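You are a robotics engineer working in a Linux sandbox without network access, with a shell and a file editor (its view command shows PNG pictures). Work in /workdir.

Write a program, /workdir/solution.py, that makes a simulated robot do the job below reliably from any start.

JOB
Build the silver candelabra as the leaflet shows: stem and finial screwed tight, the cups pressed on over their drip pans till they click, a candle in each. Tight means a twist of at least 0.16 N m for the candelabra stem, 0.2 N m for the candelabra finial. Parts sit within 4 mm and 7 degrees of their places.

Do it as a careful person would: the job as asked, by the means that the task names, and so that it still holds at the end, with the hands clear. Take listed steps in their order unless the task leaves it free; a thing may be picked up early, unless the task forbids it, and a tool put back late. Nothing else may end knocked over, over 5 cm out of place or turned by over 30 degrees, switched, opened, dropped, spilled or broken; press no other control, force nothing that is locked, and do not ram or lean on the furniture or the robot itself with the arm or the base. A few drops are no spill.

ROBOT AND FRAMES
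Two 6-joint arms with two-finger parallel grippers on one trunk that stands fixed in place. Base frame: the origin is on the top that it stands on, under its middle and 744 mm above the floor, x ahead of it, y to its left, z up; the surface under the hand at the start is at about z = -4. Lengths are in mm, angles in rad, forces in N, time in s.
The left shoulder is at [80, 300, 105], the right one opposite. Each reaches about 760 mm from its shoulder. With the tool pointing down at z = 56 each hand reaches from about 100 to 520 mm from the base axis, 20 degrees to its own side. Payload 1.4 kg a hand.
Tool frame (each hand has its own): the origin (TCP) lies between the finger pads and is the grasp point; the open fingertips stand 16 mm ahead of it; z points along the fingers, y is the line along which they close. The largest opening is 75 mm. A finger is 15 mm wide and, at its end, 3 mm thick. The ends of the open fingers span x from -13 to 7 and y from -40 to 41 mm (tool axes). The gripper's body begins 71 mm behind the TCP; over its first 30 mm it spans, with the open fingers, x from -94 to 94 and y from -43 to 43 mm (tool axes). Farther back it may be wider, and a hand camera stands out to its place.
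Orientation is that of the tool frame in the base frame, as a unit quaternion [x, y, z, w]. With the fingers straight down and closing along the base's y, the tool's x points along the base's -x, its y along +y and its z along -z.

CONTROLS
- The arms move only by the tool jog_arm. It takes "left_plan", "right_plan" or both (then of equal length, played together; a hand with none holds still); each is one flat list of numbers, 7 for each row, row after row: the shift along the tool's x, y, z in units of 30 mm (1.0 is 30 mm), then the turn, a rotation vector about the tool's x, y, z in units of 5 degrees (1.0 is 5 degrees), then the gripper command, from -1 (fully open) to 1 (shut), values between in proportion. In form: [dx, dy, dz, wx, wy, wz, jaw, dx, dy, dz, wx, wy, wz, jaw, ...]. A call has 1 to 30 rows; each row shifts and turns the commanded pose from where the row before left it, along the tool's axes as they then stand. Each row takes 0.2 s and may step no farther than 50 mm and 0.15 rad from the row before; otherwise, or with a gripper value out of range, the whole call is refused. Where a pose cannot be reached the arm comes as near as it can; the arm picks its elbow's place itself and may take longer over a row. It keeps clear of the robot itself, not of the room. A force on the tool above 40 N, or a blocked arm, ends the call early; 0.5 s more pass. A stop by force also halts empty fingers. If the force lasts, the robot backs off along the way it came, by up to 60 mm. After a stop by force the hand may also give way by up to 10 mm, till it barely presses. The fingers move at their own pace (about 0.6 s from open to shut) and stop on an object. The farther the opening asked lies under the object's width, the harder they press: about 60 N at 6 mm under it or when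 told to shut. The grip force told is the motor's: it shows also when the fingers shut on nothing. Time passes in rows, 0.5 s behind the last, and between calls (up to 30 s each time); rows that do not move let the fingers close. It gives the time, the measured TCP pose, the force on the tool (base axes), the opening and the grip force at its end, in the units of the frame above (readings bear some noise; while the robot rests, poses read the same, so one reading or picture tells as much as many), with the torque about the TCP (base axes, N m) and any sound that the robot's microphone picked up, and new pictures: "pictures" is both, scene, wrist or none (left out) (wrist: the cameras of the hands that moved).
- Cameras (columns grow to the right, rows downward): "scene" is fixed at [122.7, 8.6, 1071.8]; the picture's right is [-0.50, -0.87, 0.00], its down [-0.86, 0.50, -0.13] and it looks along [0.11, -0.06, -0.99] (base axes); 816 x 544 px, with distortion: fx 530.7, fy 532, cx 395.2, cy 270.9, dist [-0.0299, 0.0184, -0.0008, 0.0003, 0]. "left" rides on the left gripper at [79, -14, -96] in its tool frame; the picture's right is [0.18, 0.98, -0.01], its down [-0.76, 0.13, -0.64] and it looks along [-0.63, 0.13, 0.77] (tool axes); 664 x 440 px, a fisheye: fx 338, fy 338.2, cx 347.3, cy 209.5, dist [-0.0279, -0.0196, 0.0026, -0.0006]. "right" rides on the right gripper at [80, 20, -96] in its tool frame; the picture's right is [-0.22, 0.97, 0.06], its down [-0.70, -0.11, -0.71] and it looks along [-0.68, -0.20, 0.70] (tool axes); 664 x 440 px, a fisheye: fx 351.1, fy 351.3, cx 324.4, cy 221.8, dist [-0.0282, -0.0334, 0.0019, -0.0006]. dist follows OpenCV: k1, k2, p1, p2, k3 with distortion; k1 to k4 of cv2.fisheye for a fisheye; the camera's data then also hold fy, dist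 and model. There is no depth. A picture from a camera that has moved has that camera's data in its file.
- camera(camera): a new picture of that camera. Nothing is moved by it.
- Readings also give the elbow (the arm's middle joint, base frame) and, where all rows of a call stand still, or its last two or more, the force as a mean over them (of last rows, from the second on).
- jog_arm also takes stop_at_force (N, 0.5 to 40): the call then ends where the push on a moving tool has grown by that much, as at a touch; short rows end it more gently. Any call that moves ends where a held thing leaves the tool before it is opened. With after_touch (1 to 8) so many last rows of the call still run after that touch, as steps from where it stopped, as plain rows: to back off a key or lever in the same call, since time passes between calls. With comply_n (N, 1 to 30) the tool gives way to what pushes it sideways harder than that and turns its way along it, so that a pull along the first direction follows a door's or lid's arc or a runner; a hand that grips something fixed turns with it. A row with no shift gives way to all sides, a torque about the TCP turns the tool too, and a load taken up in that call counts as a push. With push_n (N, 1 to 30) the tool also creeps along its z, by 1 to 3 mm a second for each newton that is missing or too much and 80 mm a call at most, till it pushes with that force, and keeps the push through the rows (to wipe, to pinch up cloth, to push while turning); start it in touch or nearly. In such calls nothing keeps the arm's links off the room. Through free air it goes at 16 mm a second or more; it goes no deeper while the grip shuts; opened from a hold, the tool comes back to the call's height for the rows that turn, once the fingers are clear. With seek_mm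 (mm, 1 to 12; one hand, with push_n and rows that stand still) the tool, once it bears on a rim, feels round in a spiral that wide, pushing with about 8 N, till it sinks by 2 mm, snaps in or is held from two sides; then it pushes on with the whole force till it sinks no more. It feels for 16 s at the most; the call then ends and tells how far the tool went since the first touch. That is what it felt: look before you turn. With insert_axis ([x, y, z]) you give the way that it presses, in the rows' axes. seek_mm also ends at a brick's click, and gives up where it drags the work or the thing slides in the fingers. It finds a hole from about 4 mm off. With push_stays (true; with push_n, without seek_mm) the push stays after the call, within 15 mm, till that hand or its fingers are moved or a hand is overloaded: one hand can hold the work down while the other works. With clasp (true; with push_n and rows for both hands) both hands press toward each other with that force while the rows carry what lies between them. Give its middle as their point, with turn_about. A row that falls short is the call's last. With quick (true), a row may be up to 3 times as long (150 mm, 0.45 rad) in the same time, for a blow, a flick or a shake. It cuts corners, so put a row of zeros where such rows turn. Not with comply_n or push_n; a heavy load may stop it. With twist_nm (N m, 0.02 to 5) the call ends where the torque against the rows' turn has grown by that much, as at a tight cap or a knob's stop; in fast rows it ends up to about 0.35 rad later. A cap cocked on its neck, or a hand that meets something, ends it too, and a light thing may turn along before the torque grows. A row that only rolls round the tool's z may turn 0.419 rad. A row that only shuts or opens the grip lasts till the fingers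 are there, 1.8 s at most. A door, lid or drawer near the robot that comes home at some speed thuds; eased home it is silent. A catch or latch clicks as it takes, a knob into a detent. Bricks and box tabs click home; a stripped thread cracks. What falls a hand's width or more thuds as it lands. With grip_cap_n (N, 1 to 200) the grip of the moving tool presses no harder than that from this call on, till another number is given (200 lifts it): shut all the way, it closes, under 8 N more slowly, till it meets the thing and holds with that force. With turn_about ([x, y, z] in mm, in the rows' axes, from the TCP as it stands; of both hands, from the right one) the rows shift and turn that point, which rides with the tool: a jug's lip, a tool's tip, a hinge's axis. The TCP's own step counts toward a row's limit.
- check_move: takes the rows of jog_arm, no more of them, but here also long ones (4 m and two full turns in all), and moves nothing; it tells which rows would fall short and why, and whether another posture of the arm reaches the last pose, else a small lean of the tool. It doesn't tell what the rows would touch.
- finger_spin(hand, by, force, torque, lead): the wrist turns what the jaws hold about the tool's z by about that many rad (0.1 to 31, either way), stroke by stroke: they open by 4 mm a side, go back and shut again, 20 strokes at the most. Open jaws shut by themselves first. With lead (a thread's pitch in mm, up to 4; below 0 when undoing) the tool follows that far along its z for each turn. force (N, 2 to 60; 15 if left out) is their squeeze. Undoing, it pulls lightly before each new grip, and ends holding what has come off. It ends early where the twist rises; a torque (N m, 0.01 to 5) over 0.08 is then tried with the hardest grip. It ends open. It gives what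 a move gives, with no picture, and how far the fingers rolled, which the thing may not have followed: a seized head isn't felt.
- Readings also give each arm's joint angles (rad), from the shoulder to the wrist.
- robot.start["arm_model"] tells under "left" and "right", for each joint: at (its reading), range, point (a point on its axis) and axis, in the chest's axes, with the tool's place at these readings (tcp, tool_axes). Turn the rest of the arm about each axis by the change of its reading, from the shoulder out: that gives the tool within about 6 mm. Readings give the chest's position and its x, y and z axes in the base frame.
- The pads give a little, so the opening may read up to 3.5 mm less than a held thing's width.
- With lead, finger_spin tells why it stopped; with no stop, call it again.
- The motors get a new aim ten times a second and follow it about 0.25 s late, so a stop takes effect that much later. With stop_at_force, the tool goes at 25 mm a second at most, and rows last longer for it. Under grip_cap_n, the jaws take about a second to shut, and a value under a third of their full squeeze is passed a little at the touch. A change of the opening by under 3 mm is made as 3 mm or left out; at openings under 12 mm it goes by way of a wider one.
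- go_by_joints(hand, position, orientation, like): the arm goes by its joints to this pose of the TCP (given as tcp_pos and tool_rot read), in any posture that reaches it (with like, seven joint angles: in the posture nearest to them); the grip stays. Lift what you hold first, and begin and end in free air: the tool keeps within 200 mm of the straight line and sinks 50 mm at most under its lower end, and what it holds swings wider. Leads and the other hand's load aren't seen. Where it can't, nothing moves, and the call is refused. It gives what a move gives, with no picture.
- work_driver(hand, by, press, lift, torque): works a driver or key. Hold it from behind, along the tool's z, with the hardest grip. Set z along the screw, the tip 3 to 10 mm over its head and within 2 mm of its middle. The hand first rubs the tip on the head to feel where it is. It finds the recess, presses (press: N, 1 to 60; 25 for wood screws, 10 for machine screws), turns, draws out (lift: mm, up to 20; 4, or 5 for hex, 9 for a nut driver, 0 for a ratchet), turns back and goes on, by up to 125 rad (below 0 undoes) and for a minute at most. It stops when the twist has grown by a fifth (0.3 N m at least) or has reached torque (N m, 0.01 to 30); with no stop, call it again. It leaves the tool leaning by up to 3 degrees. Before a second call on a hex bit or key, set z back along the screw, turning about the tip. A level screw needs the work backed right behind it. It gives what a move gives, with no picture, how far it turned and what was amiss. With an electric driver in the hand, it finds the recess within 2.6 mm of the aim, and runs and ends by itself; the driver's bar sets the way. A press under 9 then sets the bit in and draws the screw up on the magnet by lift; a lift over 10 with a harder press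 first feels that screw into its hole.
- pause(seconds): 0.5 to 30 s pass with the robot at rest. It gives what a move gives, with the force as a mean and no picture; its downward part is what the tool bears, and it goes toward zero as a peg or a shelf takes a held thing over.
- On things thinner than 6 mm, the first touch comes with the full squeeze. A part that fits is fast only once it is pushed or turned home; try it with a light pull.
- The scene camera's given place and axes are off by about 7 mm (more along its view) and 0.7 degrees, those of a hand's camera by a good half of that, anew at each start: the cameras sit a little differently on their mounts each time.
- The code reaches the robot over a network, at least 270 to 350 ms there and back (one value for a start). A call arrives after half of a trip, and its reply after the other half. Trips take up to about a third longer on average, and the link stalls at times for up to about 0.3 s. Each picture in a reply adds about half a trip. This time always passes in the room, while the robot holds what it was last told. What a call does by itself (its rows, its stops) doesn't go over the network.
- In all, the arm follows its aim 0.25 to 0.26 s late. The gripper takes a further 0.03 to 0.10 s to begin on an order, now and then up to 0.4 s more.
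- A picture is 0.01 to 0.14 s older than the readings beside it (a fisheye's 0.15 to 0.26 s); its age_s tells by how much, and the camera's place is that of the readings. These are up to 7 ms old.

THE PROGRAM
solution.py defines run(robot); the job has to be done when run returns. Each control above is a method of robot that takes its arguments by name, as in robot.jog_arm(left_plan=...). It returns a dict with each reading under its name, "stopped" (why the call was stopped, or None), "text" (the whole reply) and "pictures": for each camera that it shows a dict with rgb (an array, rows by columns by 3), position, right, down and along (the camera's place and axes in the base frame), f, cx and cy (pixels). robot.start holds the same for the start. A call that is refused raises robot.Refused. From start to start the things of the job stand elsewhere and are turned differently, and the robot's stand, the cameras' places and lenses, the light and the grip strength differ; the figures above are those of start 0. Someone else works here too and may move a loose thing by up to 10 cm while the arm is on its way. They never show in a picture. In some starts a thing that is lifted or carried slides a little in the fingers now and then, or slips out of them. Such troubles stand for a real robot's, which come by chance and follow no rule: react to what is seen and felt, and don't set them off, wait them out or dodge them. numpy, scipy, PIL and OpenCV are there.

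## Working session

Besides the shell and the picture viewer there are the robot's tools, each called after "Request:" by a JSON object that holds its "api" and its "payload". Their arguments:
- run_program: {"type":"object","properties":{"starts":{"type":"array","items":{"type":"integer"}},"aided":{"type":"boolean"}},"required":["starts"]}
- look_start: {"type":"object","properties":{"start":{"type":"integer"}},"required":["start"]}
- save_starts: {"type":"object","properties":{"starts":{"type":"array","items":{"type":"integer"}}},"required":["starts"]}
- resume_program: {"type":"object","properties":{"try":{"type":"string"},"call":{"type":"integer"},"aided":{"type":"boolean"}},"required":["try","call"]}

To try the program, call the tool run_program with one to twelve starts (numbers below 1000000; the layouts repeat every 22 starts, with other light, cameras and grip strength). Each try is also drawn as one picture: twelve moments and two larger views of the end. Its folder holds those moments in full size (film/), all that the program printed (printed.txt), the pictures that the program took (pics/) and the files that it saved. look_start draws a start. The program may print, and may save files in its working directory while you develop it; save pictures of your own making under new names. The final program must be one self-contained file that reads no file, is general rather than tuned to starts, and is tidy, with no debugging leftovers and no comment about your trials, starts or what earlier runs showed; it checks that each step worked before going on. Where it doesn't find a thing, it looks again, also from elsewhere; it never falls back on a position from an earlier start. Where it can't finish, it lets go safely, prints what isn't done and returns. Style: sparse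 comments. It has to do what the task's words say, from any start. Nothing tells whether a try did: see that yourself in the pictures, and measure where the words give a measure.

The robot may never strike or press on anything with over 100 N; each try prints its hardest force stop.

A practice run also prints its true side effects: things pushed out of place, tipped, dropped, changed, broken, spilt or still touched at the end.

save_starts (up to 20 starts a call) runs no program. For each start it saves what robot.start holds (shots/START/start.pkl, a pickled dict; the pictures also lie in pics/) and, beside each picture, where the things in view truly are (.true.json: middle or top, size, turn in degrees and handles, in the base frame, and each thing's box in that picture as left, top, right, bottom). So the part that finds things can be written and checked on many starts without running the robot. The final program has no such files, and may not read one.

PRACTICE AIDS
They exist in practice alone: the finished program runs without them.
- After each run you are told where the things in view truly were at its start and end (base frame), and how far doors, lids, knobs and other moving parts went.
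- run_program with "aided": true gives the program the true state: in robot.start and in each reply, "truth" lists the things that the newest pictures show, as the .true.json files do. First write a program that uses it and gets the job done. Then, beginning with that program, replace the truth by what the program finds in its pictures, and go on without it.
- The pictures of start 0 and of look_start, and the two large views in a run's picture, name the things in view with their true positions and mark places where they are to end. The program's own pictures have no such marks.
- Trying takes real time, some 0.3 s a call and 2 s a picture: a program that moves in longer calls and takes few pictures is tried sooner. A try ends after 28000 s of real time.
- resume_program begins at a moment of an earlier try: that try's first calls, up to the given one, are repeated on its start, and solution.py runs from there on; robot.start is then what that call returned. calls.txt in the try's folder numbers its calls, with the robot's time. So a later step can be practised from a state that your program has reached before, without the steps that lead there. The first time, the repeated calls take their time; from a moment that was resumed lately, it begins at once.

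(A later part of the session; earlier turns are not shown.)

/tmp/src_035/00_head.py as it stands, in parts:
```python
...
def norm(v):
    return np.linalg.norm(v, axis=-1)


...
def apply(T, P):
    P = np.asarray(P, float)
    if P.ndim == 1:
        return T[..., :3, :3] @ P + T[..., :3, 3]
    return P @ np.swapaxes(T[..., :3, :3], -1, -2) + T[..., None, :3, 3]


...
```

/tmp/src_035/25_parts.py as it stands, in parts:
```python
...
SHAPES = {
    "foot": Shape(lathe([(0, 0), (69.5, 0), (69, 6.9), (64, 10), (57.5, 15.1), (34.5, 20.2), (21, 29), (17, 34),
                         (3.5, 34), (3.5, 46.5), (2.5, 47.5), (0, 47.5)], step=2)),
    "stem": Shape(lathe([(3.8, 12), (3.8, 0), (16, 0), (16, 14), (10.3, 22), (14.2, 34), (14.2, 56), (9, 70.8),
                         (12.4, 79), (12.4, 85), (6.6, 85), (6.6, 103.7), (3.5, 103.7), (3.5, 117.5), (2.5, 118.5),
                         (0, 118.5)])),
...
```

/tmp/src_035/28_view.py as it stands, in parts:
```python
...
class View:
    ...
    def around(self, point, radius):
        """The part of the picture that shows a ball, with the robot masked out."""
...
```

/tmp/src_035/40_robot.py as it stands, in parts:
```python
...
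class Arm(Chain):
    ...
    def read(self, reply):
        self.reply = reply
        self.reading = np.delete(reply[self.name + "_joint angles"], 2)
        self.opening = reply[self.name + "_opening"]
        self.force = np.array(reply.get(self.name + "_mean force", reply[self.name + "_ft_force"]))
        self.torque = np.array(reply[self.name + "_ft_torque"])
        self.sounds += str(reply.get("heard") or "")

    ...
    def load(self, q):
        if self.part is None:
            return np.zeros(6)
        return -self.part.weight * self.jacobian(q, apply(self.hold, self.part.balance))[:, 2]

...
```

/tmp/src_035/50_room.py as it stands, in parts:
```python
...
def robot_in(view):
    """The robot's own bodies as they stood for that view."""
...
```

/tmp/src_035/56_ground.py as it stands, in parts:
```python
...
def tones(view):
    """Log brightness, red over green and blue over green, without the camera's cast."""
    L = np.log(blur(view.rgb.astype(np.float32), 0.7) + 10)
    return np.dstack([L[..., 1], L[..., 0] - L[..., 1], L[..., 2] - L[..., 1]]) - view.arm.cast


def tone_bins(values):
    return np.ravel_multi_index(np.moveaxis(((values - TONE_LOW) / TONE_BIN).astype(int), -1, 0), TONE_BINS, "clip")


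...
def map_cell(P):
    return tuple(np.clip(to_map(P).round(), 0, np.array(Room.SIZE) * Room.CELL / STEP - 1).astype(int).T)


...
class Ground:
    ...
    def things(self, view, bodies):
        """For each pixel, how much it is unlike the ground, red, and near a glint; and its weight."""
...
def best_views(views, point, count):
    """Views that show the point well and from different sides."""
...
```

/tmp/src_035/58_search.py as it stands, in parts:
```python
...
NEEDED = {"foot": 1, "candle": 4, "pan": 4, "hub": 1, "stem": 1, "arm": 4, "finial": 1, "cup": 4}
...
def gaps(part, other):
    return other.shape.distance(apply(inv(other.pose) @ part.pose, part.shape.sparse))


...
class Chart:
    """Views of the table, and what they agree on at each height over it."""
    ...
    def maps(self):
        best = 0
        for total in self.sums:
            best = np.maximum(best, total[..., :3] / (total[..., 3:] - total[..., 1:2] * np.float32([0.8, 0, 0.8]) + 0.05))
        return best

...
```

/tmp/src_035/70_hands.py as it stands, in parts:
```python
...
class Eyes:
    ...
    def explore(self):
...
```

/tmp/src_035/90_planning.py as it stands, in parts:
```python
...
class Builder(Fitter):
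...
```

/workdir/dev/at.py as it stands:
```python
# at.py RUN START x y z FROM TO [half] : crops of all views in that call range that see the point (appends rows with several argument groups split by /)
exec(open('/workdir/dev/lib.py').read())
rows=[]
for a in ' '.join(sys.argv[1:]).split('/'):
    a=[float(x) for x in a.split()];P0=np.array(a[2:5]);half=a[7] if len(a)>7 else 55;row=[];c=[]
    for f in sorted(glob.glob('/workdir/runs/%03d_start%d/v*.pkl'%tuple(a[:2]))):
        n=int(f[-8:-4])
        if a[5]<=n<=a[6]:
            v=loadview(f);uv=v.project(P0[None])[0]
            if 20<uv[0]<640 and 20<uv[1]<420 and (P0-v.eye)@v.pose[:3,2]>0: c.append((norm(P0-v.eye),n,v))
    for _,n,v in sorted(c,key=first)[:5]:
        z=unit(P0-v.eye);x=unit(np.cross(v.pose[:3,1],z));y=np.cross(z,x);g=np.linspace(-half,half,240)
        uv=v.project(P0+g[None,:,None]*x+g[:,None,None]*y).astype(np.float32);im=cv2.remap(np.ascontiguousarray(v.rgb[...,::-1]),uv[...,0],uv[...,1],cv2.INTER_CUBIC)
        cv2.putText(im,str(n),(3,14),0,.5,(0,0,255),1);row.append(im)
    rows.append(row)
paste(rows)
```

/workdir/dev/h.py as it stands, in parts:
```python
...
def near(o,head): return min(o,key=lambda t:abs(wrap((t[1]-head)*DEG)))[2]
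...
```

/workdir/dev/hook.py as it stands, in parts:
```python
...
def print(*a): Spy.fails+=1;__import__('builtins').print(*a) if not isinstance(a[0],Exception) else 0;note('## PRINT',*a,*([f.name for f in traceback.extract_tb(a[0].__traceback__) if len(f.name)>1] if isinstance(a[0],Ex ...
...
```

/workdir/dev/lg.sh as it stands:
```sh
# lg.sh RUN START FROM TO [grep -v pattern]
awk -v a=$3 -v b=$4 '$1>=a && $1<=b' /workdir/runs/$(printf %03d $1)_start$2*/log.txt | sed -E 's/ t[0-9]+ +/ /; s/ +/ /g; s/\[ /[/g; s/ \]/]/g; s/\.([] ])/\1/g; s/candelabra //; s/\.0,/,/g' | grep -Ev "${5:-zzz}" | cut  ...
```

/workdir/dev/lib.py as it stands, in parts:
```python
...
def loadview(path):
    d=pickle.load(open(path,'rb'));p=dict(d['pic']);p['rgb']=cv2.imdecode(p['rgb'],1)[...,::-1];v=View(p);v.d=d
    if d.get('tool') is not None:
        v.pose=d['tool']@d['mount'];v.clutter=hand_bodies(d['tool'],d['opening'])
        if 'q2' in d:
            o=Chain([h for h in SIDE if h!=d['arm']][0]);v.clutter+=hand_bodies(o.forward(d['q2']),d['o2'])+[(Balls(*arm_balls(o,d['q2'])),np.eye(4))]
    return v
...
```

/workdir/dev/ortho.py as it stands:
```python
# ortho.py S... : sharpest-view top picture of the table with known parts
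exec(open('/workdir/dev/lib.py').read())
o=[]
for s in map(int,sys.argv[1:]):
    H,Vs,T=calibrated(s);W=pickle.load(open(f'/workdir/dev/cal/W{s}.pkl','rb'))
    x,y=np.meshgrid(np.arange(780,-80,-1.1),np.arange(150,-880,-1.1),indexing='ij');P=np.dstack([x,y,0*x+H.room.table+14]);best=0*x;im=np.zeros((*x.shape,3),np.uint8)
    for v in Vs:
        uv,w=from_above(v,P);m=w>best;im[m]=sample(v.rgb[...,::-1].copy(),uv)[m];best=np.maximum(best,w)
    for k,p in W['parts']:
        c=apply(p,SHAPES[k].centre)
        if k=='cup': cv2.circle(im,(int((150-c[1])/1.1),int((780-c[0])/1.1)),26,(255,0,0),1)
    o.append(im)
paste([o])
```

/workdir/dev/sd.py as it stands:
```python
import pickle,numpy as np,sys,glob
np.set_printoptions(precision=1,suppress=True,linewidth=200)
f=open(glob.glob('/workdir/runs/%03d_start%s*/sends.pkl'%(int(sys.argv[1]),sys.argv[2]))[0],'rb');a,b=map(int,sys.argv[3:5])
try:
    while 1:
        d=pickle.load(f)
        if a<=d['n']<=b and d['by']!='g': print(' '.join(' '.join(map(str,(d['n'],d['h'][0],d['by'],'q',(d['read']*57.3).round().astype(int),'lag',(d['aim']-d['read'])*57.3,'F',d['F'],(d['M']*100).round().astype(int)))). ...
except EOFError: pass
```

View /tmp/m.png

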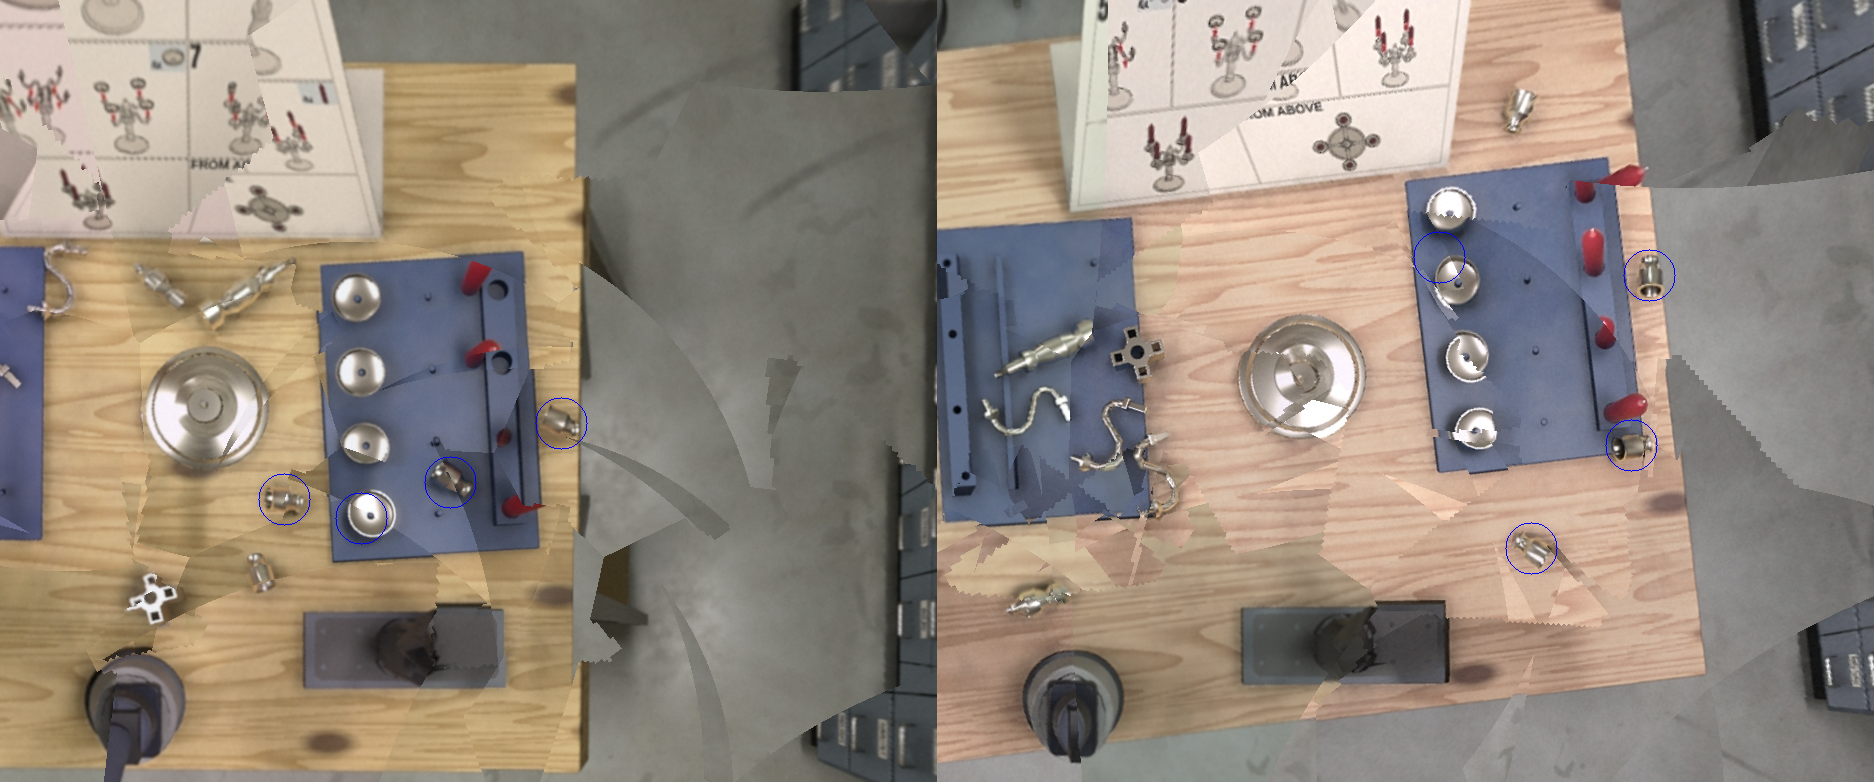

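```bash
cd /workdir && export OMP_NUM_THREADS=1 && sed -n '/^class Ground/,/def fit_trays/p' src/56_ground.py; grep -n 'TONE_LOW' src/56_ground.py | head -1; sed -n '/^class Shape/,$p' src/20_shapes.py | head -60; python3 dev/ortho.py 1 && python3 dev/mont.py 1 0.8 /tmp/m.png
```

```text
class Ground:
    """The table, the trays and the mats: where they are and what colours they have."""

    def __init__(self, arms, views, table):
        for arm in arms:
            balance(arm, [v for v in views if v.arm is arm], table)
        sums = 0
        for view in views:
            _, red, blue = np.moveaxis(tones(view), -1, 0)
            layers = np.dstack([grain(view, 1.2, False)[..., 0], (blue - red > 0.2) & (blue > 0.08),
                                (red < -0.14) & (blue < 0.03)])
            flat, w = flatten(view, layers, table)
            sums += np.dstack([flat, w * flat[..., 0] ** 2, w, np.ones_like(w)]) * w[..., None]
        t, blue, green, tt, ww, w = np.moveaxis(sums, -1, 0)
        # Only the grain of the table itself agrees between the views.
        agreement = blur(t * t - tt, 3) / (blur(w * w - ww, 3) + 0.02)
        labels = ndimage.label(grown(grown(grown(agreement > 0.3, 20), -24), 4))[0]
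        large = (np.bincount(labels.ravel())[labels] * STEP ** 2 > 6000) & (labels > 0)
        corners = cv2.boxPoints(cv2.minAreaRect(cv2.findNonZero(np.uint8(large)))).astype(np.int32)
        self.table, self.top = table, grown(cv2.fillConvexPoly(np.zeros(w.shape, np.uint8), corners, 1), -14)
        blue, green = (a / (w + 0.05) * grown(self.top, 40) for a in (blue, green))
        self.trays = fit_trays(views, [pose for pose, size in rectangles(blue > 0.6, table) if size[0] > 250][:2])
        self.mats = [Part("mat", pose, Shape(slab(size[0] - 4, 2 - size[1] / 2, size[1] / 2 - 2, 0, 6)))
                     for pose, size in rectangles(grown(grown(green > 0.6, 10), -10), table)]
        self.wood = self.top & (agreement > 0.3) & ~footprint(self.trays + self.mats, 8)
        self.fixtures = self.trays + self.mats + [Part("plate", frame(p=[60, y, table])) for y in (-300, 300)]
        self.fixtures.append(Part("mast", frame(p=table * UP)))
        self.on_mats = footprint(self.mats, -4) & (green < 0.4)
        self.pattern = np.float32(t / (w + 0.05) * self.wood)
        self.surprise = {arm: self.learn([v for v in views if v.arm is arm], (self.wood, blue > 0.7, green > 0.8))
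                         for arm in arms}

    def learn(self, views, masks):
        """A table of how unlike the ground each colour is."""
        counts = np.zeros((len(masks), np.prod(TONE_BINS)), np.float32)
        for view in views:
            flat, w = flatten(view, tones(view), self.table)
            for count, mask in zip(counts, masks):
                count += np.bincount(tone_bins(flat[grown(mask, -2) & (w > 0.08)]), minlength=len(count))
        surprise = np.ones(counts.shape[1], np.float32)
        for count in counts[counts.sum(1) > 500]:
            density = np.log(ndimage.gaussian_filter(count.reshape(TONE_BINS), 1).ravel() + 1e-6)
            usual = np.average(density, weights=count)
            surprise = np.minimum(surprise, np.clip((usual - density - 1.5) / 3, 0, 1))
        return surprise.astype(np.float32)

    def things(self, view, bodies):
        """For each pixel, how much it is unlike the ground, red, and near a glint; and its weight."""
        values, edges = tones(view), copy.copy(view).tensor()[..., 0]
        red, odd = np.clip((values[..., 1] - 0.35) / 0.25, 0, 1), self.surprise[view.arm][tone_bins(values)]
        weight = view.usable().copy()
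        for shape, pose in (p.body for p in self.trays + self.mats):
            ends = shape.creases[:, None, :3] + shape.creases[:, None, 3:6] * [[-3], [3]]
            cv2.polylines(weight, view.project(apply(pose, ends)).round().astype(np.int32), False, 0, 5)
        for shape, pose in bodies:
            cv2.fillConvexPoly(weight, cv2.convexHull(view.project(apply(pose, shape.sparse)).astype(np.int32)), 0)
        silver = (0.55 * odd + 0.45 * edges / (edges + 3)) * (1 - cv2.dilate(red, None))
        glint = cv2.morphologyEx(values[..., 0], cv2.MORPH_TOPHAT, np.ones((11, 11)))
        glint = cv2.dilate(glint * (1 - cv2.dilate(red, np.ones((7, 7)))) * weight, np.ones((7, 7)))
        return np.dstack([silver, red, np.clip((glint - 0.11) / 0.28, 0, 1), np.ones_like(odd)]) * weight[..., None]

    def register(self, view):
        """Corrects a later view's pose by the grain of the table."""
        texture = grain(view, np.clip(450 / (view.eye[2] - self.table), 1.2, 3), False)[..., 0]
        flat, w = flatten(view, texture, self.table)
        valid, rates, gaps = self.wood & (w > 0.1), [], []
        for i, j in 10 * np.argwhere(cv2.blur(np.float32(valid), (29, 29))[20:-20:10, 20:-20:10] > 0.7) + 20:
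            patch = np.s_[i - 17:i + 18, j - 17:j + 18]
            if (match := slip(self.pattern[patch], flat[patch] * valid[patch], 6)) is not None:
                ray = np.r_[from_map([i, j]), self.table] - view.eye
                moves = np.eye(3)[:2] - ray[:2, None] / ray[2] * UP
                rates.append(match[1] @ np.c_[moves, np.cross(ray, moves)] / STEP)
                gaps.append(-match[1] @ match[0])
        if len(gaps) > 5:
            free, x = freedom(2, 0.35), np.zeros(6)
            for limit in (20, 8, 4, 2, 2):
                weight = 1 / (1 + (norm(rates @ free @ x - gaps)[:, None] / limit) ** 2)
                A = (rates @ free * weight[..., None]).reshape(-1, 6)
                x = np.linalg.solve(A.T @ A + np.eye(6), A.T @ (gaps * weight).ravel())
            view.pose = displaced(view.pose, free @ x, view.eye)
        return view

    def covered(self, parts, size):
        """Where unknown things of at least that size hide the table."""
        holes = self.top & ~grown(grown(self.wood, 8), -8) & ~footprint(self.fixtures + parts, 12)
        return grown(grown(holes, -size // 2), int(0.7 * size)) & holes

    def heights(self, parts):
        """How high the things may be that are no business of the robot's: those on the mats, and the leaflets."""
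        thin = int(Room.CELL / STEP)
        on_mats = self.on_mats & ~footprint(parts, 8)
        inside = ndimage.distance_transform_edt(grown(grown(ndimage.binary_fill_holes(on_mats), -6), 6)) * STEP
        large = self.covered(parts, 100)
        rows = np.arange(len(large))[:, None]
        depth = (rows - np.maximum.accumulate(np.where(large, 0, rows))) * STEP
        leaning = np.where(table_grid(STEP, 0)[..., 0] > 380, np.minimum(15 + 2.5 * depth, 270), 110)
        heights = np.maximum(large * leaning, (inside > 0) * np.minimum(35 + 3 * inside, 85))
        return heights.reshape(Room.SIZE[0], thin, -1, thin).max((1, 3))


def best_views(views, point, count):
    """Views that show the point well and from different sides."""
    merit = np.array([np.sqrt(from_above(v, point + 12 * np.array([[[1, 0, 0], [-1, 1, 0], [-1, -1, 0], UP]]))[1]).mean()
                      / norm(v.eye - point) ** 0.5 for v in views])
    ways, chosen = unit([v.eye - point for v in views]), []
    while len(chosen) < count and merit.max() > 1e-6:
        chosen.append(merit.argmax())
        merit *= np.minimum(1, norm(ways - ways[chosen[-1]]) / 0.5) ** 0.5
    return [views[k] for k in chosen]
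6:TONE_LOW, TONE_BIN, TONE_BINS = np.array([2.2, -0.9, -1.1]), np.array([0.06, 0.012, 0.016]), (60, 140, 130)
class Shape:
    def __init__(self, *solids):
        self.fields = [s[0] for s in solids]
        self.rings = np.vstack([np.zeros((0, 8))] + [r for s in solids for r in s[1]])
        creases = np.vstack([c for s in solids for c in s[2]])
        self.creases = creases[self.distance(creases[:, :3]) > -0.6]
        c, a, r = self.rings[:, :3], self.rings[:, 3:6], self.rings[:, 6:7]
        skin = [c + r * (np.cos(t) * np.cross(a, [0, 1, 0]) + [0, np.sin(t), 0]) for t in np.arange(16) * np.pi / 8]
        self.skin = np.vstack(skin + [self.creases[:, :3]])
        self.sparse = self.skin[np.unique(np.round(self.skin / 6), axis=0, return_index=True)[1]]
        self.box = np.array([self.skin.min(0) - 2, self.skin.max(0) + 2])
        self.centre = self.box.mean(0)
        self.radius = norm(self.skin - self.centre).max()

    def distance(self, X):
        return np.min([f(X) for f in self.fields], axis=0)

    def hides(self, P, eye, slack=-0.35):
        """Which of the points lie behind this shape as seen from the eye."""
        d = unit(eye - P) + 1e-9
        walls = (self.box[:, None] - P) / d
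        enter, leave = np.maximum(walls.min(0).max(1), 1), walls.max(0).min(1)
        close = enter < leave
        if close.any():
            t = np.linspace(enter[close], leave[close], int(min((leave - enter).max() / 1.5, 45)) + 2, axis=1)
            close[close] = self.distance(P[close, None] + d[close, None] * t[..., None]).min(1) < slack
        return close

    def edges(self, eye, thin=1):
        """Visible outline and crease points, with their tangents and weights."""
        rings, creases = self.rings[::thin], self.creases[::thin]
        c, a, r, s = rings[:, :3], rings[:, 3:6], rings[:, 6:7], rings[:, 7:8]
        height = ((eye - c) * a).sum(1, keepdims=True)
        across = eye - c - height * a
        cos = (r - s * height) / (norm(across)[:, None] + 1e-9)
        has = np.abs(cos[:, 0]) < 0.98
        sin = np.sqrt(np.maximum(1 - cos ** 2, 0))
        P, T = [], []
        for sign in (-1, 1):
            e = cos * unit(across) + sign * sin * np.cross(a, unit(across))
            P.append((c + r * e)[has])
            T.append(unit(a - s * e)[has])
        look = unit(eye - creases[:, :3])
        m, n = creases[:, 6:9], creases[:, 9:]
        fm, fn = (m * look).sum(1), (n * look).sum(1)
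        seen = np.maximum(fm, fn) > 0
        inner = np.where((m * n).sum(1) < 0.6, 0.7, 0.35)
        weight = np.r_[np.ones(2 * has.sum()), np.where(fm * fn < 0, 1, inner)[seen]]
        P, T = np.vstack(P + [creases[seen, :3]]), np.vstack(T + [creases[seen, 3:6]])
        free = ~self.hides(P, eye)
        return P[free], T[free], weight[free]
```

View /tmp/m.png

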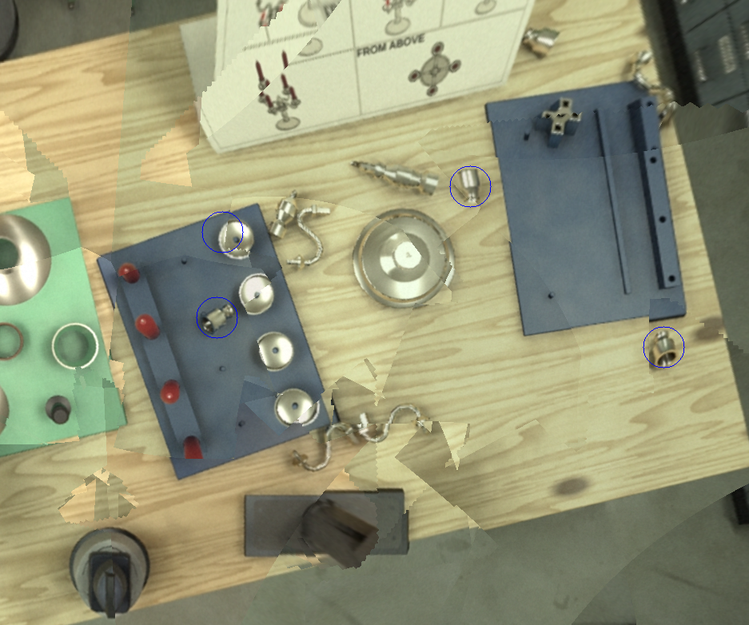

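```bash
cd /workdir && export OMP_NUM_THREADS=1 && mkdir -p dev/ds && cat > dev/cups.py <<'E'
CUPS={0:[(402,-422),(244,28),(185,-119),(227,-53)],1:[(342,-149),(523,-497),(724,-594),(302,-764)],2:[(210,-469),(218,-366),(286,-400),(482,-114)],3:[(70,-98),(252,-138),(489,-462),(145,-317)],
4:[(250,-346),(314,-467),(231,-163),(150,-136)],5:[(318,-470),(265,-410),(511,-171),(481,-69)],6:[(306,-648),(245,-328),(519,-505),(289,-385)],7:[(335,-446),(576,-502),(709,-512),(499,-171)],
8:[(440,-187),(369,-543),(98,-72),(221,-227)],9:[(5,-507),(401,-668),(336,-389),(408,-429)],10:[(183,-524),(331,-516),(424,-516),(507,-390)],11:[(170,-382),(352,-220),(90,-140),(374,-405)],
12:[(290,-614),(477,-634),(177,-504),(658,-490)],13:[(504,-316),(383,-519),(263,-290),(148,-388)],14:[(295,-327),(250,55),(299,-139),(509,-222)],15:[(165,-510),(595,-444),(392,-459),(379,-577)],
16:[(327,-680),(227,-339),(102,-507),(257,-541)],17:[(103,-529),(161,-649),(506,-498),(441,-637)],18:[(113,-425),(413,-345),(490,-238),(211,-375)],19:[(350,-644),(12,-567),(480,-561),(409,-527)],
20:[(415,-457),(488,-483),(263,-747),(263,-815)],21:[(249,-290),(397,-542),(166,-239),(482,-662)]}
WORLDS=[(23+(s>11),s) for s in range(22)]+[(32,22),(32,25),(32,26),(32,28),(32,30),(32,33),(32,36),(32,37),(34,49),(34,53),(35,66),(35,69),(35,73),(35,78),(35,81),(35,82),(35,85),(35,86)]
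def truths(s):
    W=pickle.load(open(f'/workdir/dev/cal/W{s%22}.pkl','rb'))
    return [(k,apply(p,SHAPES[k].centre)[:2]) for k,p in W['parts'] if k!='cup']+[('cup',np.array(c,float)) for c in CUPS[s%22]]
def swept(r,s):
    """Builder whose sweep gives the recorded views"""
    class Rb: start=pickle.load(open(f'/workdir/shots/{s%22}/start.pkl','rb'))
    H=Builder(Rb());Vs=[]
    for f in sorted(glob.glob('/workdir/runs/%03d_start%d/v*.pkl'%(r,s))):
        if r>24 and int(f[-8:-4])>103: break
        v=loadview(f);v.arm=[a for a in H.arms if a.name==v.d['arm']][0];v.arm.mount=v.d['mount'];v.joints=[v.d['q'],v.d['q2']];v.openings=[v.d['opening'],v.d['o2']];v.clutter=robot_in(v);v.d=None;Vs.append(v)
    H.sweep=lambda:Vs;H.seek=lambda *a:None
    return H,Vs
E
cat > dev/ds.py <<'E'
exec(open('/workdir/dev/lib.py').read());exec(open('/workdir/dev/cups.py').read())
_m=Chart.merit
def merit(self,part,others):
    m=_m(self,part,others)
    if part.kind not in('foot','candle'):
        o=[p for p in others if gaps(part,p).min()<60];near=[]
        for v in best_views(self.views,part.centre,5):
            c=v.around(part.centre,part.shape.radius+35)
            near.append(dict(rgb=c.rgb.copy(),valid=c.valid.copy(),middle=c.middle,f=c.f,k=c.k,pose=c.pose,cast=c.arm.cast,odd=np.float16(self.ground.surprise[v.arm][tone_bins(tones(c))]),things=np.float16(self.ground.things(c,[]))))
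        cell=map_cell(part.centre)
        D.append(dict(kind=part.kind,pose=part.pose,m=m,doubt=H.doubt[cell],maps=MAPS.setdefault(0,self.maps() if not MAPS else 0)[cell],near=near,others=[(p.kind,p.pose) for p in o if p.kind!='mat']))
    return m
Chart.merit=merit;NEEDED['cup']=8
for r,s in WORLDS[int(sys.argv[1])::2]:
    t=time.time();D=[];MAPS={};H,Vs=swept(r,s);H.explore()
    pickle.dump(D,open(f'/workdir/dev/ds/{s}.pkl','wb'))
    print(s,'%.0f'%(time.time()-t),len(D),*['%s%.1f'%(k[0],max([d['m'] for d in D if d['kind']==k and norm(apply(d['pose'],SHAPES[k].centre)[:2]-c)<20],default=0)) for k,c in truths(s) if k not in('foot','candle')],flush=True)
E
(python3 dev/ds.py 0 > /tmp/o1 2>&1 &  python3 dev/ds.py 1 > /tmp/o2 2>&1; wait); cat /tmp/o1 /tmp/o2 | sort -n
```

```text
Still running in the background as job /tmp/bash_jobs.1000/38e619430712 (pid 12790).
```

```bash
cd /workdir && sh dev/lg.sh 35 81 560 626 'anchor|align|match|peek|inspect|look_into' | cut -c1-170 | head -60; sh dev/lg.sh 35 81 780 802 'anchor|align|match|peek|inspect|look_into' | cut -c1-170 | head -20
```

```text
571 # carry arm [442 205 35] r 115 9.7 2.8 seat [466 -235 136] lean 60
577 take_hold r arm 0.28 [-0.2 -1 -0.5] [-2 -0.2 5]
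582 # work loose
592 ## PRINT the arm sticks build install carry pick
592 # recover
607 refit lrr host5 0.28 [-1 0.6 -0.2] [0 0 -0.4]
607 # carry arm [442 205 35] r 115 9.6 2.8 seat [465 -235 136] lean 60
610 take_hold r arm 0.28 [-2.2 -3 -0.6] [0.9 -0.1 0.4]
615 # work loose
625 ## PRINT the arm sticks build install carry pick
625 # recover
780 # carry arm [436 182 37] r 115 5.0 2.8 seat [465 -235 136] lean 60
786 take_hold r arm 0.23 [0.3 -1.1 -1.2] [-0.5 0.4 4.1]
791 # work loose
801 ## PRINT the arm sticks build install carry pick
801 # recover
```

```bash
cd /workdir && export OMP_NUM_THREADS=1 && python3 dev/sd.py 35 81 577 592 | cut -c1-200; cat src/25_parts.py | head -39;  python3 dev/at.py 35 81 442 195 30 555 578 90 / 35 81 436 175 30 765 790 90
```

```text
578 r take_hold q [ 47 46 76 11 54 -68] lag [ 0.4 1.5 -1.6 -0. 0.6 0.5] F [-3.9 -4.4 -0.8] [-2 1 1]
579 r take_hold q [ 47 46 76 11 54 -68] lag [ 0.5 0.5 -0.2 -0.3 1. 0.8] F [-2. -2.6 0.5] [-3 2 3]
580 r take_hold q [ 47 46 76 11 54 -69] lag [ 0.5 0.3 -0.3 1.2 0.3 -0.5] F [-0.3 -0.9 -0. ] [ 0 -2 -2]
581 r take_hold q [ 47 46 76 11 54 -69] lag [ 0.5 0.3 -0.2 1.1 0.3 -0.5] F [-0.9 -1.5 0.8] [-4 20 -3]
582 r pick q [ 47 46 72 18 55 -69] lag [ 0.3 -3.6 -2.4 -0.4 -0.9 -0.5] F [ 1.1 0.6 -6.9] [11 5 -1]
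583 r rock q [ 47 45 76 13 54 -68] lag [ 0.8 -0.8 1.1 -4.6 -1.2 0.3] F [ 2.4 -1.4 2.6] [-16 11 2]
585 r work_loose q [ 47 45 76 13 54 -68] lag [ 0.5 -1.3 0.5 -1.7 -1. 0.5] F [ 3. 0.5 -0.2] [-11 8 6]
587 l work_loose q [-40 -18 94 62 90 -1] lag [ 0.1 0.5 -0.9 0.8 0.3 0.4] F [-1.6 -0.8 -3. ] [ 3 -3 -4]
588 l move q [-40 -22 104 55 91 -2] lag [ 0.2 -0.7 0.6 -1.2 0.7 -0.4] F [1.1 1.5 1.8] [-4 3 -1]
590 r let_go q [ 47 45 76 13 54 -67] lag [ 0.1 0. -0. 0.2 0. -0.4] F [0.4 0.8 0.8] [-1 16 -2]
591 r let_go q [ 47 45 76 13 54 -68] lag [ 0.2 0. -0. 0.2 0. -0.3] F [0.7 0.4 0.2] [ 1 1 -3]
592 r let_go q [ 43 38 83 16 52 -70] lag [-0.4 -1.6 1. 0.8 -0.8 -0.4] F [ 3.2 3. -0.4] [ 2 -6 -3]


def hub_outline():
    quarter = np.vstack([[[28, -7.4], [28, 7.4]], arc(14.2, 31.4, 58.6, 4)])
    turns = [about(2, k * np.pi / 2)[:2, :2].T for k in range(4)]
    holes = [square(3.9, SOCKET_RADIUS)[::-1] @ t for t in turns]
    return [np.vstack([quarter @ t for t in turns]), arc(7, 345, 0, 24), *holes]


def pegs(xs, y, top):
    return [lathe([(0, 8), (3.5, 8), (3.5, top), (0, top)], x, y, 4) for x in xs]


SOCKET_RADIUS, ARM_SPAN = 20.5, 75.0
SHAPES = {
    "foot": Shape(lathe([(0, 0), (69.5, 0), (69, 6.9), (64, 10), (57.5, 15.1), (34.5, 20.2), (21, 29), (17, 34),
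                         (3.5, 34), (3.5, 46.5), (2.5, 47.5), (0, 47.5)], step=2)),
    "stem": Shape(lathe([(3.8, 12), (3.8, 0), (16, 0), (16, 14), (10.3, 22), (14.2, 34), (14.2, 56), (9, 70.8),
                         (12.4, 79), (12.4, 85), (6.6, 85), (6.6, 103.7), (3.5, 103.7), (3.5, 117.5), (2.5, 118.5),
                         (0, 118.5)])),
    "hub": Shape(prism(hub_outline(), 0, 22)),
    "finial": Shape(lathe([(3.8, 12), (3.8, 0), (11.1, 0), (11.1, 13.7), (7.3, 20), (13.2, 33), (13.2, 45.7),
                           (4.2, 56.2), (5.3, 62.4), (0, 68.5)])),
    "arm": Shape(prism([square(3.5)], -19.8, 1), prism([square(5.7)], 0, 6.1),
                 tube([(0, 4), (3, 16.6), (11, 22.8), (22, 20.8), (30.6, 9.2), (42.2, -5), (55.8, -9.1),
                       (68.4, -4.1), (ARM_SPAN, 5.6), (ARM_SPAN, 15)], 3.6),
                 lathe([(0, 12.7), (3.6, 12.7), (10.9, 20.4), (10.9, 23.5), (3.6, 23.5), (3.6, 38.7), (3, 39.7),
                        (0, 39.7)], ARM_SPAN)),
    "pan": Shape(lathe([(4.2, 2.3), (4.2, 0), (10, 0), (26, 5.3), (26, 11.4), (24.7, 11.4), (24.7, 5.7), (10, 2.3),
                        (4.2, 2.3), (4.2, 2.2)])),
    "cup": Shape(lathe([(0, 0), (9.4, 0), (9.3, 3.6), (8.1, 6.6), (8.4, 11), (13.5, 17.2), (13.5, 35.1), (14.1, 38),
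                        (11.4, 38), (10.5, 36), (10.5, 20), (0, 20)])),
    "candle": Shape(lathe([(0, 0), (10, 0), (10, 82), (2.5, 94), (0.8, 94), (0.8, 102), (0, 102)])),
    "pan tray": Shape(slab(324, -114, 114, 0, 8), slab(274, -93, -59, 8, 26), *pegs((-120, -40, 40, 120), 0, 16)),
    "arm tray": Shape(slab(324, -114, 114, 0, 8), slab(260, 30, 39, 8, 18), slab(260, 79, 99, 8, 28),
                      *pegs((-112, 112), -70, 16)),
    "plate": Shape(slab(84, -114, 114, 0, 22)),
    "mast": Shape(lathe([(0, 0), (57, 0), (57, 20), (30, 40), (30, 500), (0, 500)], step=8)),
}
```

View /tmp/m.png

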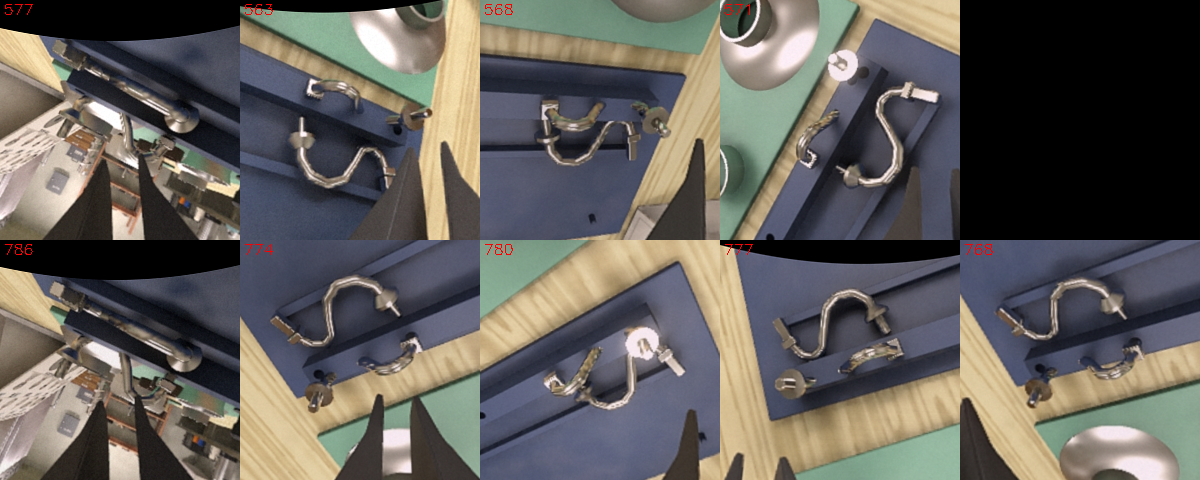

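```bash
cd /workdir && export OMP_NUM_THREADS=1 && sh dev/lg.sh 35 86 870 1240 'anchor|align|match|peek|inspect|look_into|recover' | cut -c1-150 | head -50; python3 dev/sd.py 35 86 886 894 | cut -c1-200;python3 dev/sd.py 35 86 920 926 | cut -c1-200; python3 dev/sd.py 35 86 1233 1239 | cut -c1-200; python3 dev/at.py 35 86 560 -640 10 870 894 80 / 35 86 670 -640 10 894 1121 80 / 35 86 580 -640 10 1203 1239 80;  sh dev/lg.sh 35 86 375 510 'anchor|align|match|peek|inspect|look_into|recover|stroke' | cut -c1-130 | grep -v 'r drag' | head -30
```

```text
873 T arm [555, -375, 141.0] yaw -29.0 tilt 2 d [7.8 -3.5 -5.8]
873 check_seat rl arm 0.31 [-0.7 0.1 0.6] [1.2 0.5 -1.4]
873 # seated arm [-0.8 0 0] 2.2 False
873 # examine arm [663.5 -638.4 10.4] 1.28
884 # carry arm [662 -638 12] r 1965 33.2 7.7 table [269 -377 4] lean 65
887 take_hold r arm 0.23 [-0.1 3.6 0.8] [-1.3 -0.4 -0.4]
894 ## PRINT the arm is gone build install carry pick take_hold
906 search arm[639 -659]1.3 |
906 # examine arm [639.1 -658.5 12.7] 1.31
916 # carry arm [641 -659 13] r 4991 13.5 10.8 table [269 -397 4] lean 99
919 take_hold r arm 0.23 [1.1 -2.9 -0.7] [-0.6 -0.1 -1.8]
926 ## PRINT the arm is gone build install carry pick take_hold
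938 search | arm[641 -659]0.9 arm[636 -659]0.9 arm[642 -659]0.8
944 search | arm[644 -664]0.9 arm[643 -662]0.9
951 search |
1051 search |
1057 search |
1063 search |
1070 search | arm[14 -287]0.8
1078 search | arm[641 -660]0.9 arm[643 -660]0.9
1084 search |
1094 search |
1101 search arm[640 -661]1.1 |
1101 # examine arm [639.9 -660.6 12.6] 1.07
1111 # carry arm [642 -660 11] r 1330 15.9 0.7 table [273 -385 43] lean 90
1114 take_hold r arm 0.28 [-0.4 1.9 0.8] [-1.3 -0.9 1.7]
1121 ## PRINT the arm is gone build install carry pick take_hold
1131 search |
1138 search |
1144 search arm[644 -661]1.1 |
1144 # examine arm [643.5 -661.3 11.3] 1.13
1153 # carry arm [645 -662 10] r 4991 15.8 10.8 table [261 -447 4] lean 99
1156 take_hold r arm 0.27 [-0.1 -4.2 1.3] [-1.8 1 -1.4]
1163 ## PRINT the arm is gone build install carry pick take_hold
1175 search |
1182 search arm[643 -660]1.1 | arm[641 -656]0.8 arm[641 -656]0.8
1182 # examine arm [643.5 -659.9 6.5] 1.06
1193 # carry arm [641 -658 11] r 1552 19.9 1.1 table [308 -429 52] lean 108
1196 take_hold r arm 0.33 [3.8 2.1 2.1] [0.3 -4.5 1.4]
1203 ## PRINT the arm is gone build install carry pick take_hold
1213 search |
1219 search arm[651 -665]1.0 |
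1219 # examine arm [651.1 -664.8 12.9] 1.05
1229 # carry arm [650 -665 12] r 1327 7.9 0.0 table [280 -390 52] lean 117
1232 take_hold r arm 0.25 [-4.1 -2.1 -0.4] [0.9 -0.9 5.3]
1239 ## PRINT the arm is gone build install carry pick take_hold
888 r take_hold q [-19 65 46 15 121 -29] lag [-0.7 1.8 -0.7 0.7 -0.8 -0.7] F [-7.3 3.8 0.8] [ 0 -5 -4]
889 r take_hold q [-20 65 46 15 119 -29] lag [-0.6 0.5 -0.1 2.3 -1.8 1. ] F [-0. 0.6 2.7] [-3 4 0]
890 r take_hold q [-20 64 46 16 118 -28] lag [-0.7 0.4 -0.1 3.9 -2.1 0.8] F [0.1 0.7 2.7] [-5 -5 -1]
891 r take_hold q [-20 64 46 18 117 -28] lag [-0.4 0.5 -0. 1.4 -0.8 0.5] F [-0.4 0.5 1. ] [-1 -7 3]
892 r let_go q [-20 64 46 18 117 -28] lag [-0.2 0.1 -0.2 0.8 -0.5 -0. ] F [ 4.1 -1.6 0.8] [ 2 4 -3]
893 r let_go q [-20 64 46 17 117 -28] lag [-0.2 0.3 -0. 1.6 -0.7 0.1] F [ 1.8 -0.4 1.9] [1 3 0]
894 r let_go q [-18 54 60 14 119 -26] lag [ 0.4 -2.1 1.3 -1.1 0.8 0.4] F [ 5.6 -2.1 -0.1] [1 7 4]
920 r take_hold q [-32 72 35 19 98 101] lag [-0.5 1.6 -0.7 1.1 -0.3 -0.6] F [-4.9 3.5 1. ] [-1 -7 -2]
921 r take_hold q [-32 72 35 20 100 101] lag [-0.1 0.7 -0.1 1.5 1.5 -0.2] F [-5. 3.6 0.3] [-4 -4 4]
922 r take_hold q [-32 72 36 18 100 101] lag [-0.3 0.3 1.2 0.2 0.6 0.1] F [ 2.3 -1.3 2.3] [ 6 21 -4]
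923 r take_hold q [-32 72 36 17 100 101] lag [-0.3 0.3 1.2 0.5 0.8 0.1] F [ 2.6 -1.2 1.7] [3 1 2]
924 r let_go q [-32 72 36 18 99 101] lag [-0.1 0.1 -0. 0.5 0.2 -0.1] F [-4.9 4.1 0.1] [-7 -5 2]
925 r let_go q [-32 72 36 18 99 101] lag [-0.1 0.1 -0.2 0.4 0.2 0. ] F [-4. 2.5 0.4] [1 6 0]
926 r let_go q [-31 58 58 11 101 101] lag [ 0.4 -2. 1.2 -1.4 0.7 0.5] F [ 5.6 -3.2 -0.7] [3 7 8]
1233 r take_hold q [-31 49 72 7 82 -81] lag [ 0.3 2. -2.1 1.1 0.3 0.5] F [-7. 3.3 -0.3] [-3 -2 5]
1234 r take_hold q [-31 49 74 4 81 -81] lag [ 0.1 0.5 0.8 -1. -1. 0.1] F [-0.3 0.6 5. ] [10 26 -2]
1235 r take_hold q [-32 49 74 4 79 -82] lag [-0.2 0. 0.2 1.5 -1. -0.4] F [ 1.2 -0.3 2.1] [0 5 1]
1236 r take_hold q [-32 49 74 4 79 -82] lag [-0.2 0. 0.1 1.4 -0.7 -0.4] F [ 2.1 -1. 0.5] [-2 -2 -2]
1237 r let_go q [-32 49 74 4 79 -82] lag [ 0. -0.2 -0.1 0.2 0. 0.2] F [ 1.8 -1.4 -1.9] [0 1 2]
1238 r let_go q [-32 49 74 3 79 -82] lag [-0.1 -0.2 -0.1 0.9 0. 0.2] F [ 1.4 -1.1 0. ] [-3 -2 0]
1239 r let_go q [-33 39 85 3 78 -83] lag [-0.4 -1.7 0.8 -0.2 -0.7 -0.5] F [ 3.8 -2. -0.5] [ 6 1 -6]
377 refit r host2 0.44 [1.4 3.8 0] [0 0 0]
377 T stem [259, -389, 85.0] yaw 97.0 tilt 0 d [10.7 -2.7 -4.3]
377 check_seat r stem 0.47 [0.6 0.4 1.4] [-0.2 0 -1.5]
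377 # seated stem [0 0 1.4] 0.0 True
377 # drag [362.8 -359 19.8]
380 take_hold r stem 0.47 [-0.1 0.2 -0.6] [1.3 -1.9 1.6]
409 refit rrl host2 0.32 [-3.5 -2 0.4] [0 0 0]
419 !! {'stopped': 'stopped in row 3 (right hand): the torque grew by the amount asked; the commanded pose is now the measured one
421 settle moved [0 0 0 -1 0 2.8] lag [0 -0.6 0.8 -1.3 0 1.5]
427 r felt [0, np.float64(0.32), np.float64(0.31), np.float64(0.65)] [352.8 -361.6 82.1] lag [0.4 -0.8 0.8 -1.4 1.4 3.2] F [-0.4 -
431 refit r host2 0.36 [-3.2 0.1 0] [0 0 0]
431 T stem [369, -362, 85.0] yaw 82.0 tilt 0 d [13.4 -0.4 -4.7]
431 check_seat r stem 0.36 [0.5 -0.2 0.1] [0.2 0.3 1.8]
431 # seated stem [0 0 0.1] 0.0 True
431 # drag [426.5 -343.6 20.2]
434 take_hold r stem 0.45 [2.2 0.9 0] [1.1 -1.8 -1.3]
456 refit rrr host2 0.31 [0.1 0.8 -0.4] [0 0 0]
464 !! {'stopped': 'stopped in row 3 (right hand): the torque grew by the amount asked; the commanded pose is now the measured one
471 r felt [0, np.float64(0.54), np.float64(0.64)] [415.7 -344.8 78.2] lag [0.4 -1 0.6 -1.1 1.2 3.3] F [2.8 -2.4 0.8] [17 17 64] o
475 refit r host2 0.35 [-0.9 -0.9 0] [0 0 0]
475 T stem [434, -345, 85.0] yaw 76.0 tilt 0 d [12 -0.5 -4.3]
475 check_seat r stem 0.36 [1 -0.3 0.3] [-0.1 -0.2 -1.2]
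475 # seated stem [0 0 0.3] 0.0 True
475 # carry arm [536 -275 4] r 121 0.6 0.1 table [157 -503 4] lean 113
476 !! {'stopped': 'stopped in row 7 (right hand): the held thing left the tool; the commanded pose is now the measured one', 'sto
480 take_hold r arm 0.36 [1.5 1.6 0.1] [0.8 -0.5 0.5]
485 hold r arm 0.39 [-0.9 0.3 0.5] [1.3 0 1.3]
485 picked 7.3
485 T arm [524, -267, 32.0] yaw 100.0 tilt 82 d [11.7 -0.1 -5.3]
488 hold r arm 0.35 [0.6 -0.2 -0.2] [0.1 1.5 0]
```

View /tmp/m.png

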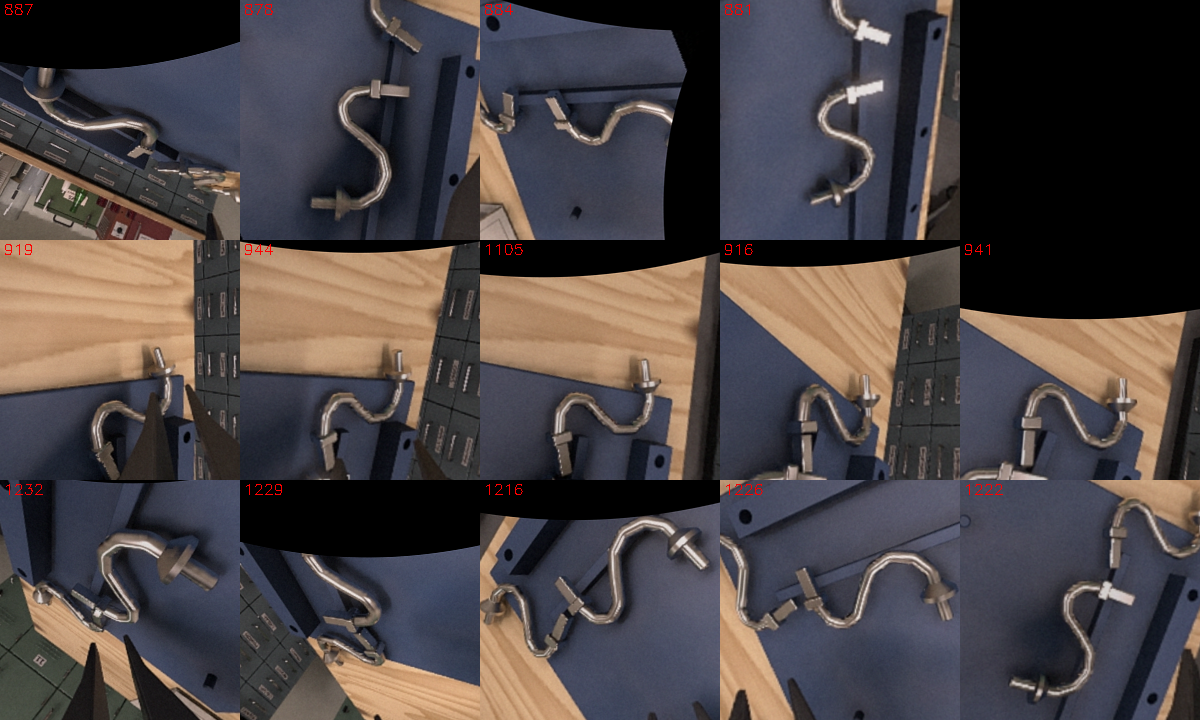

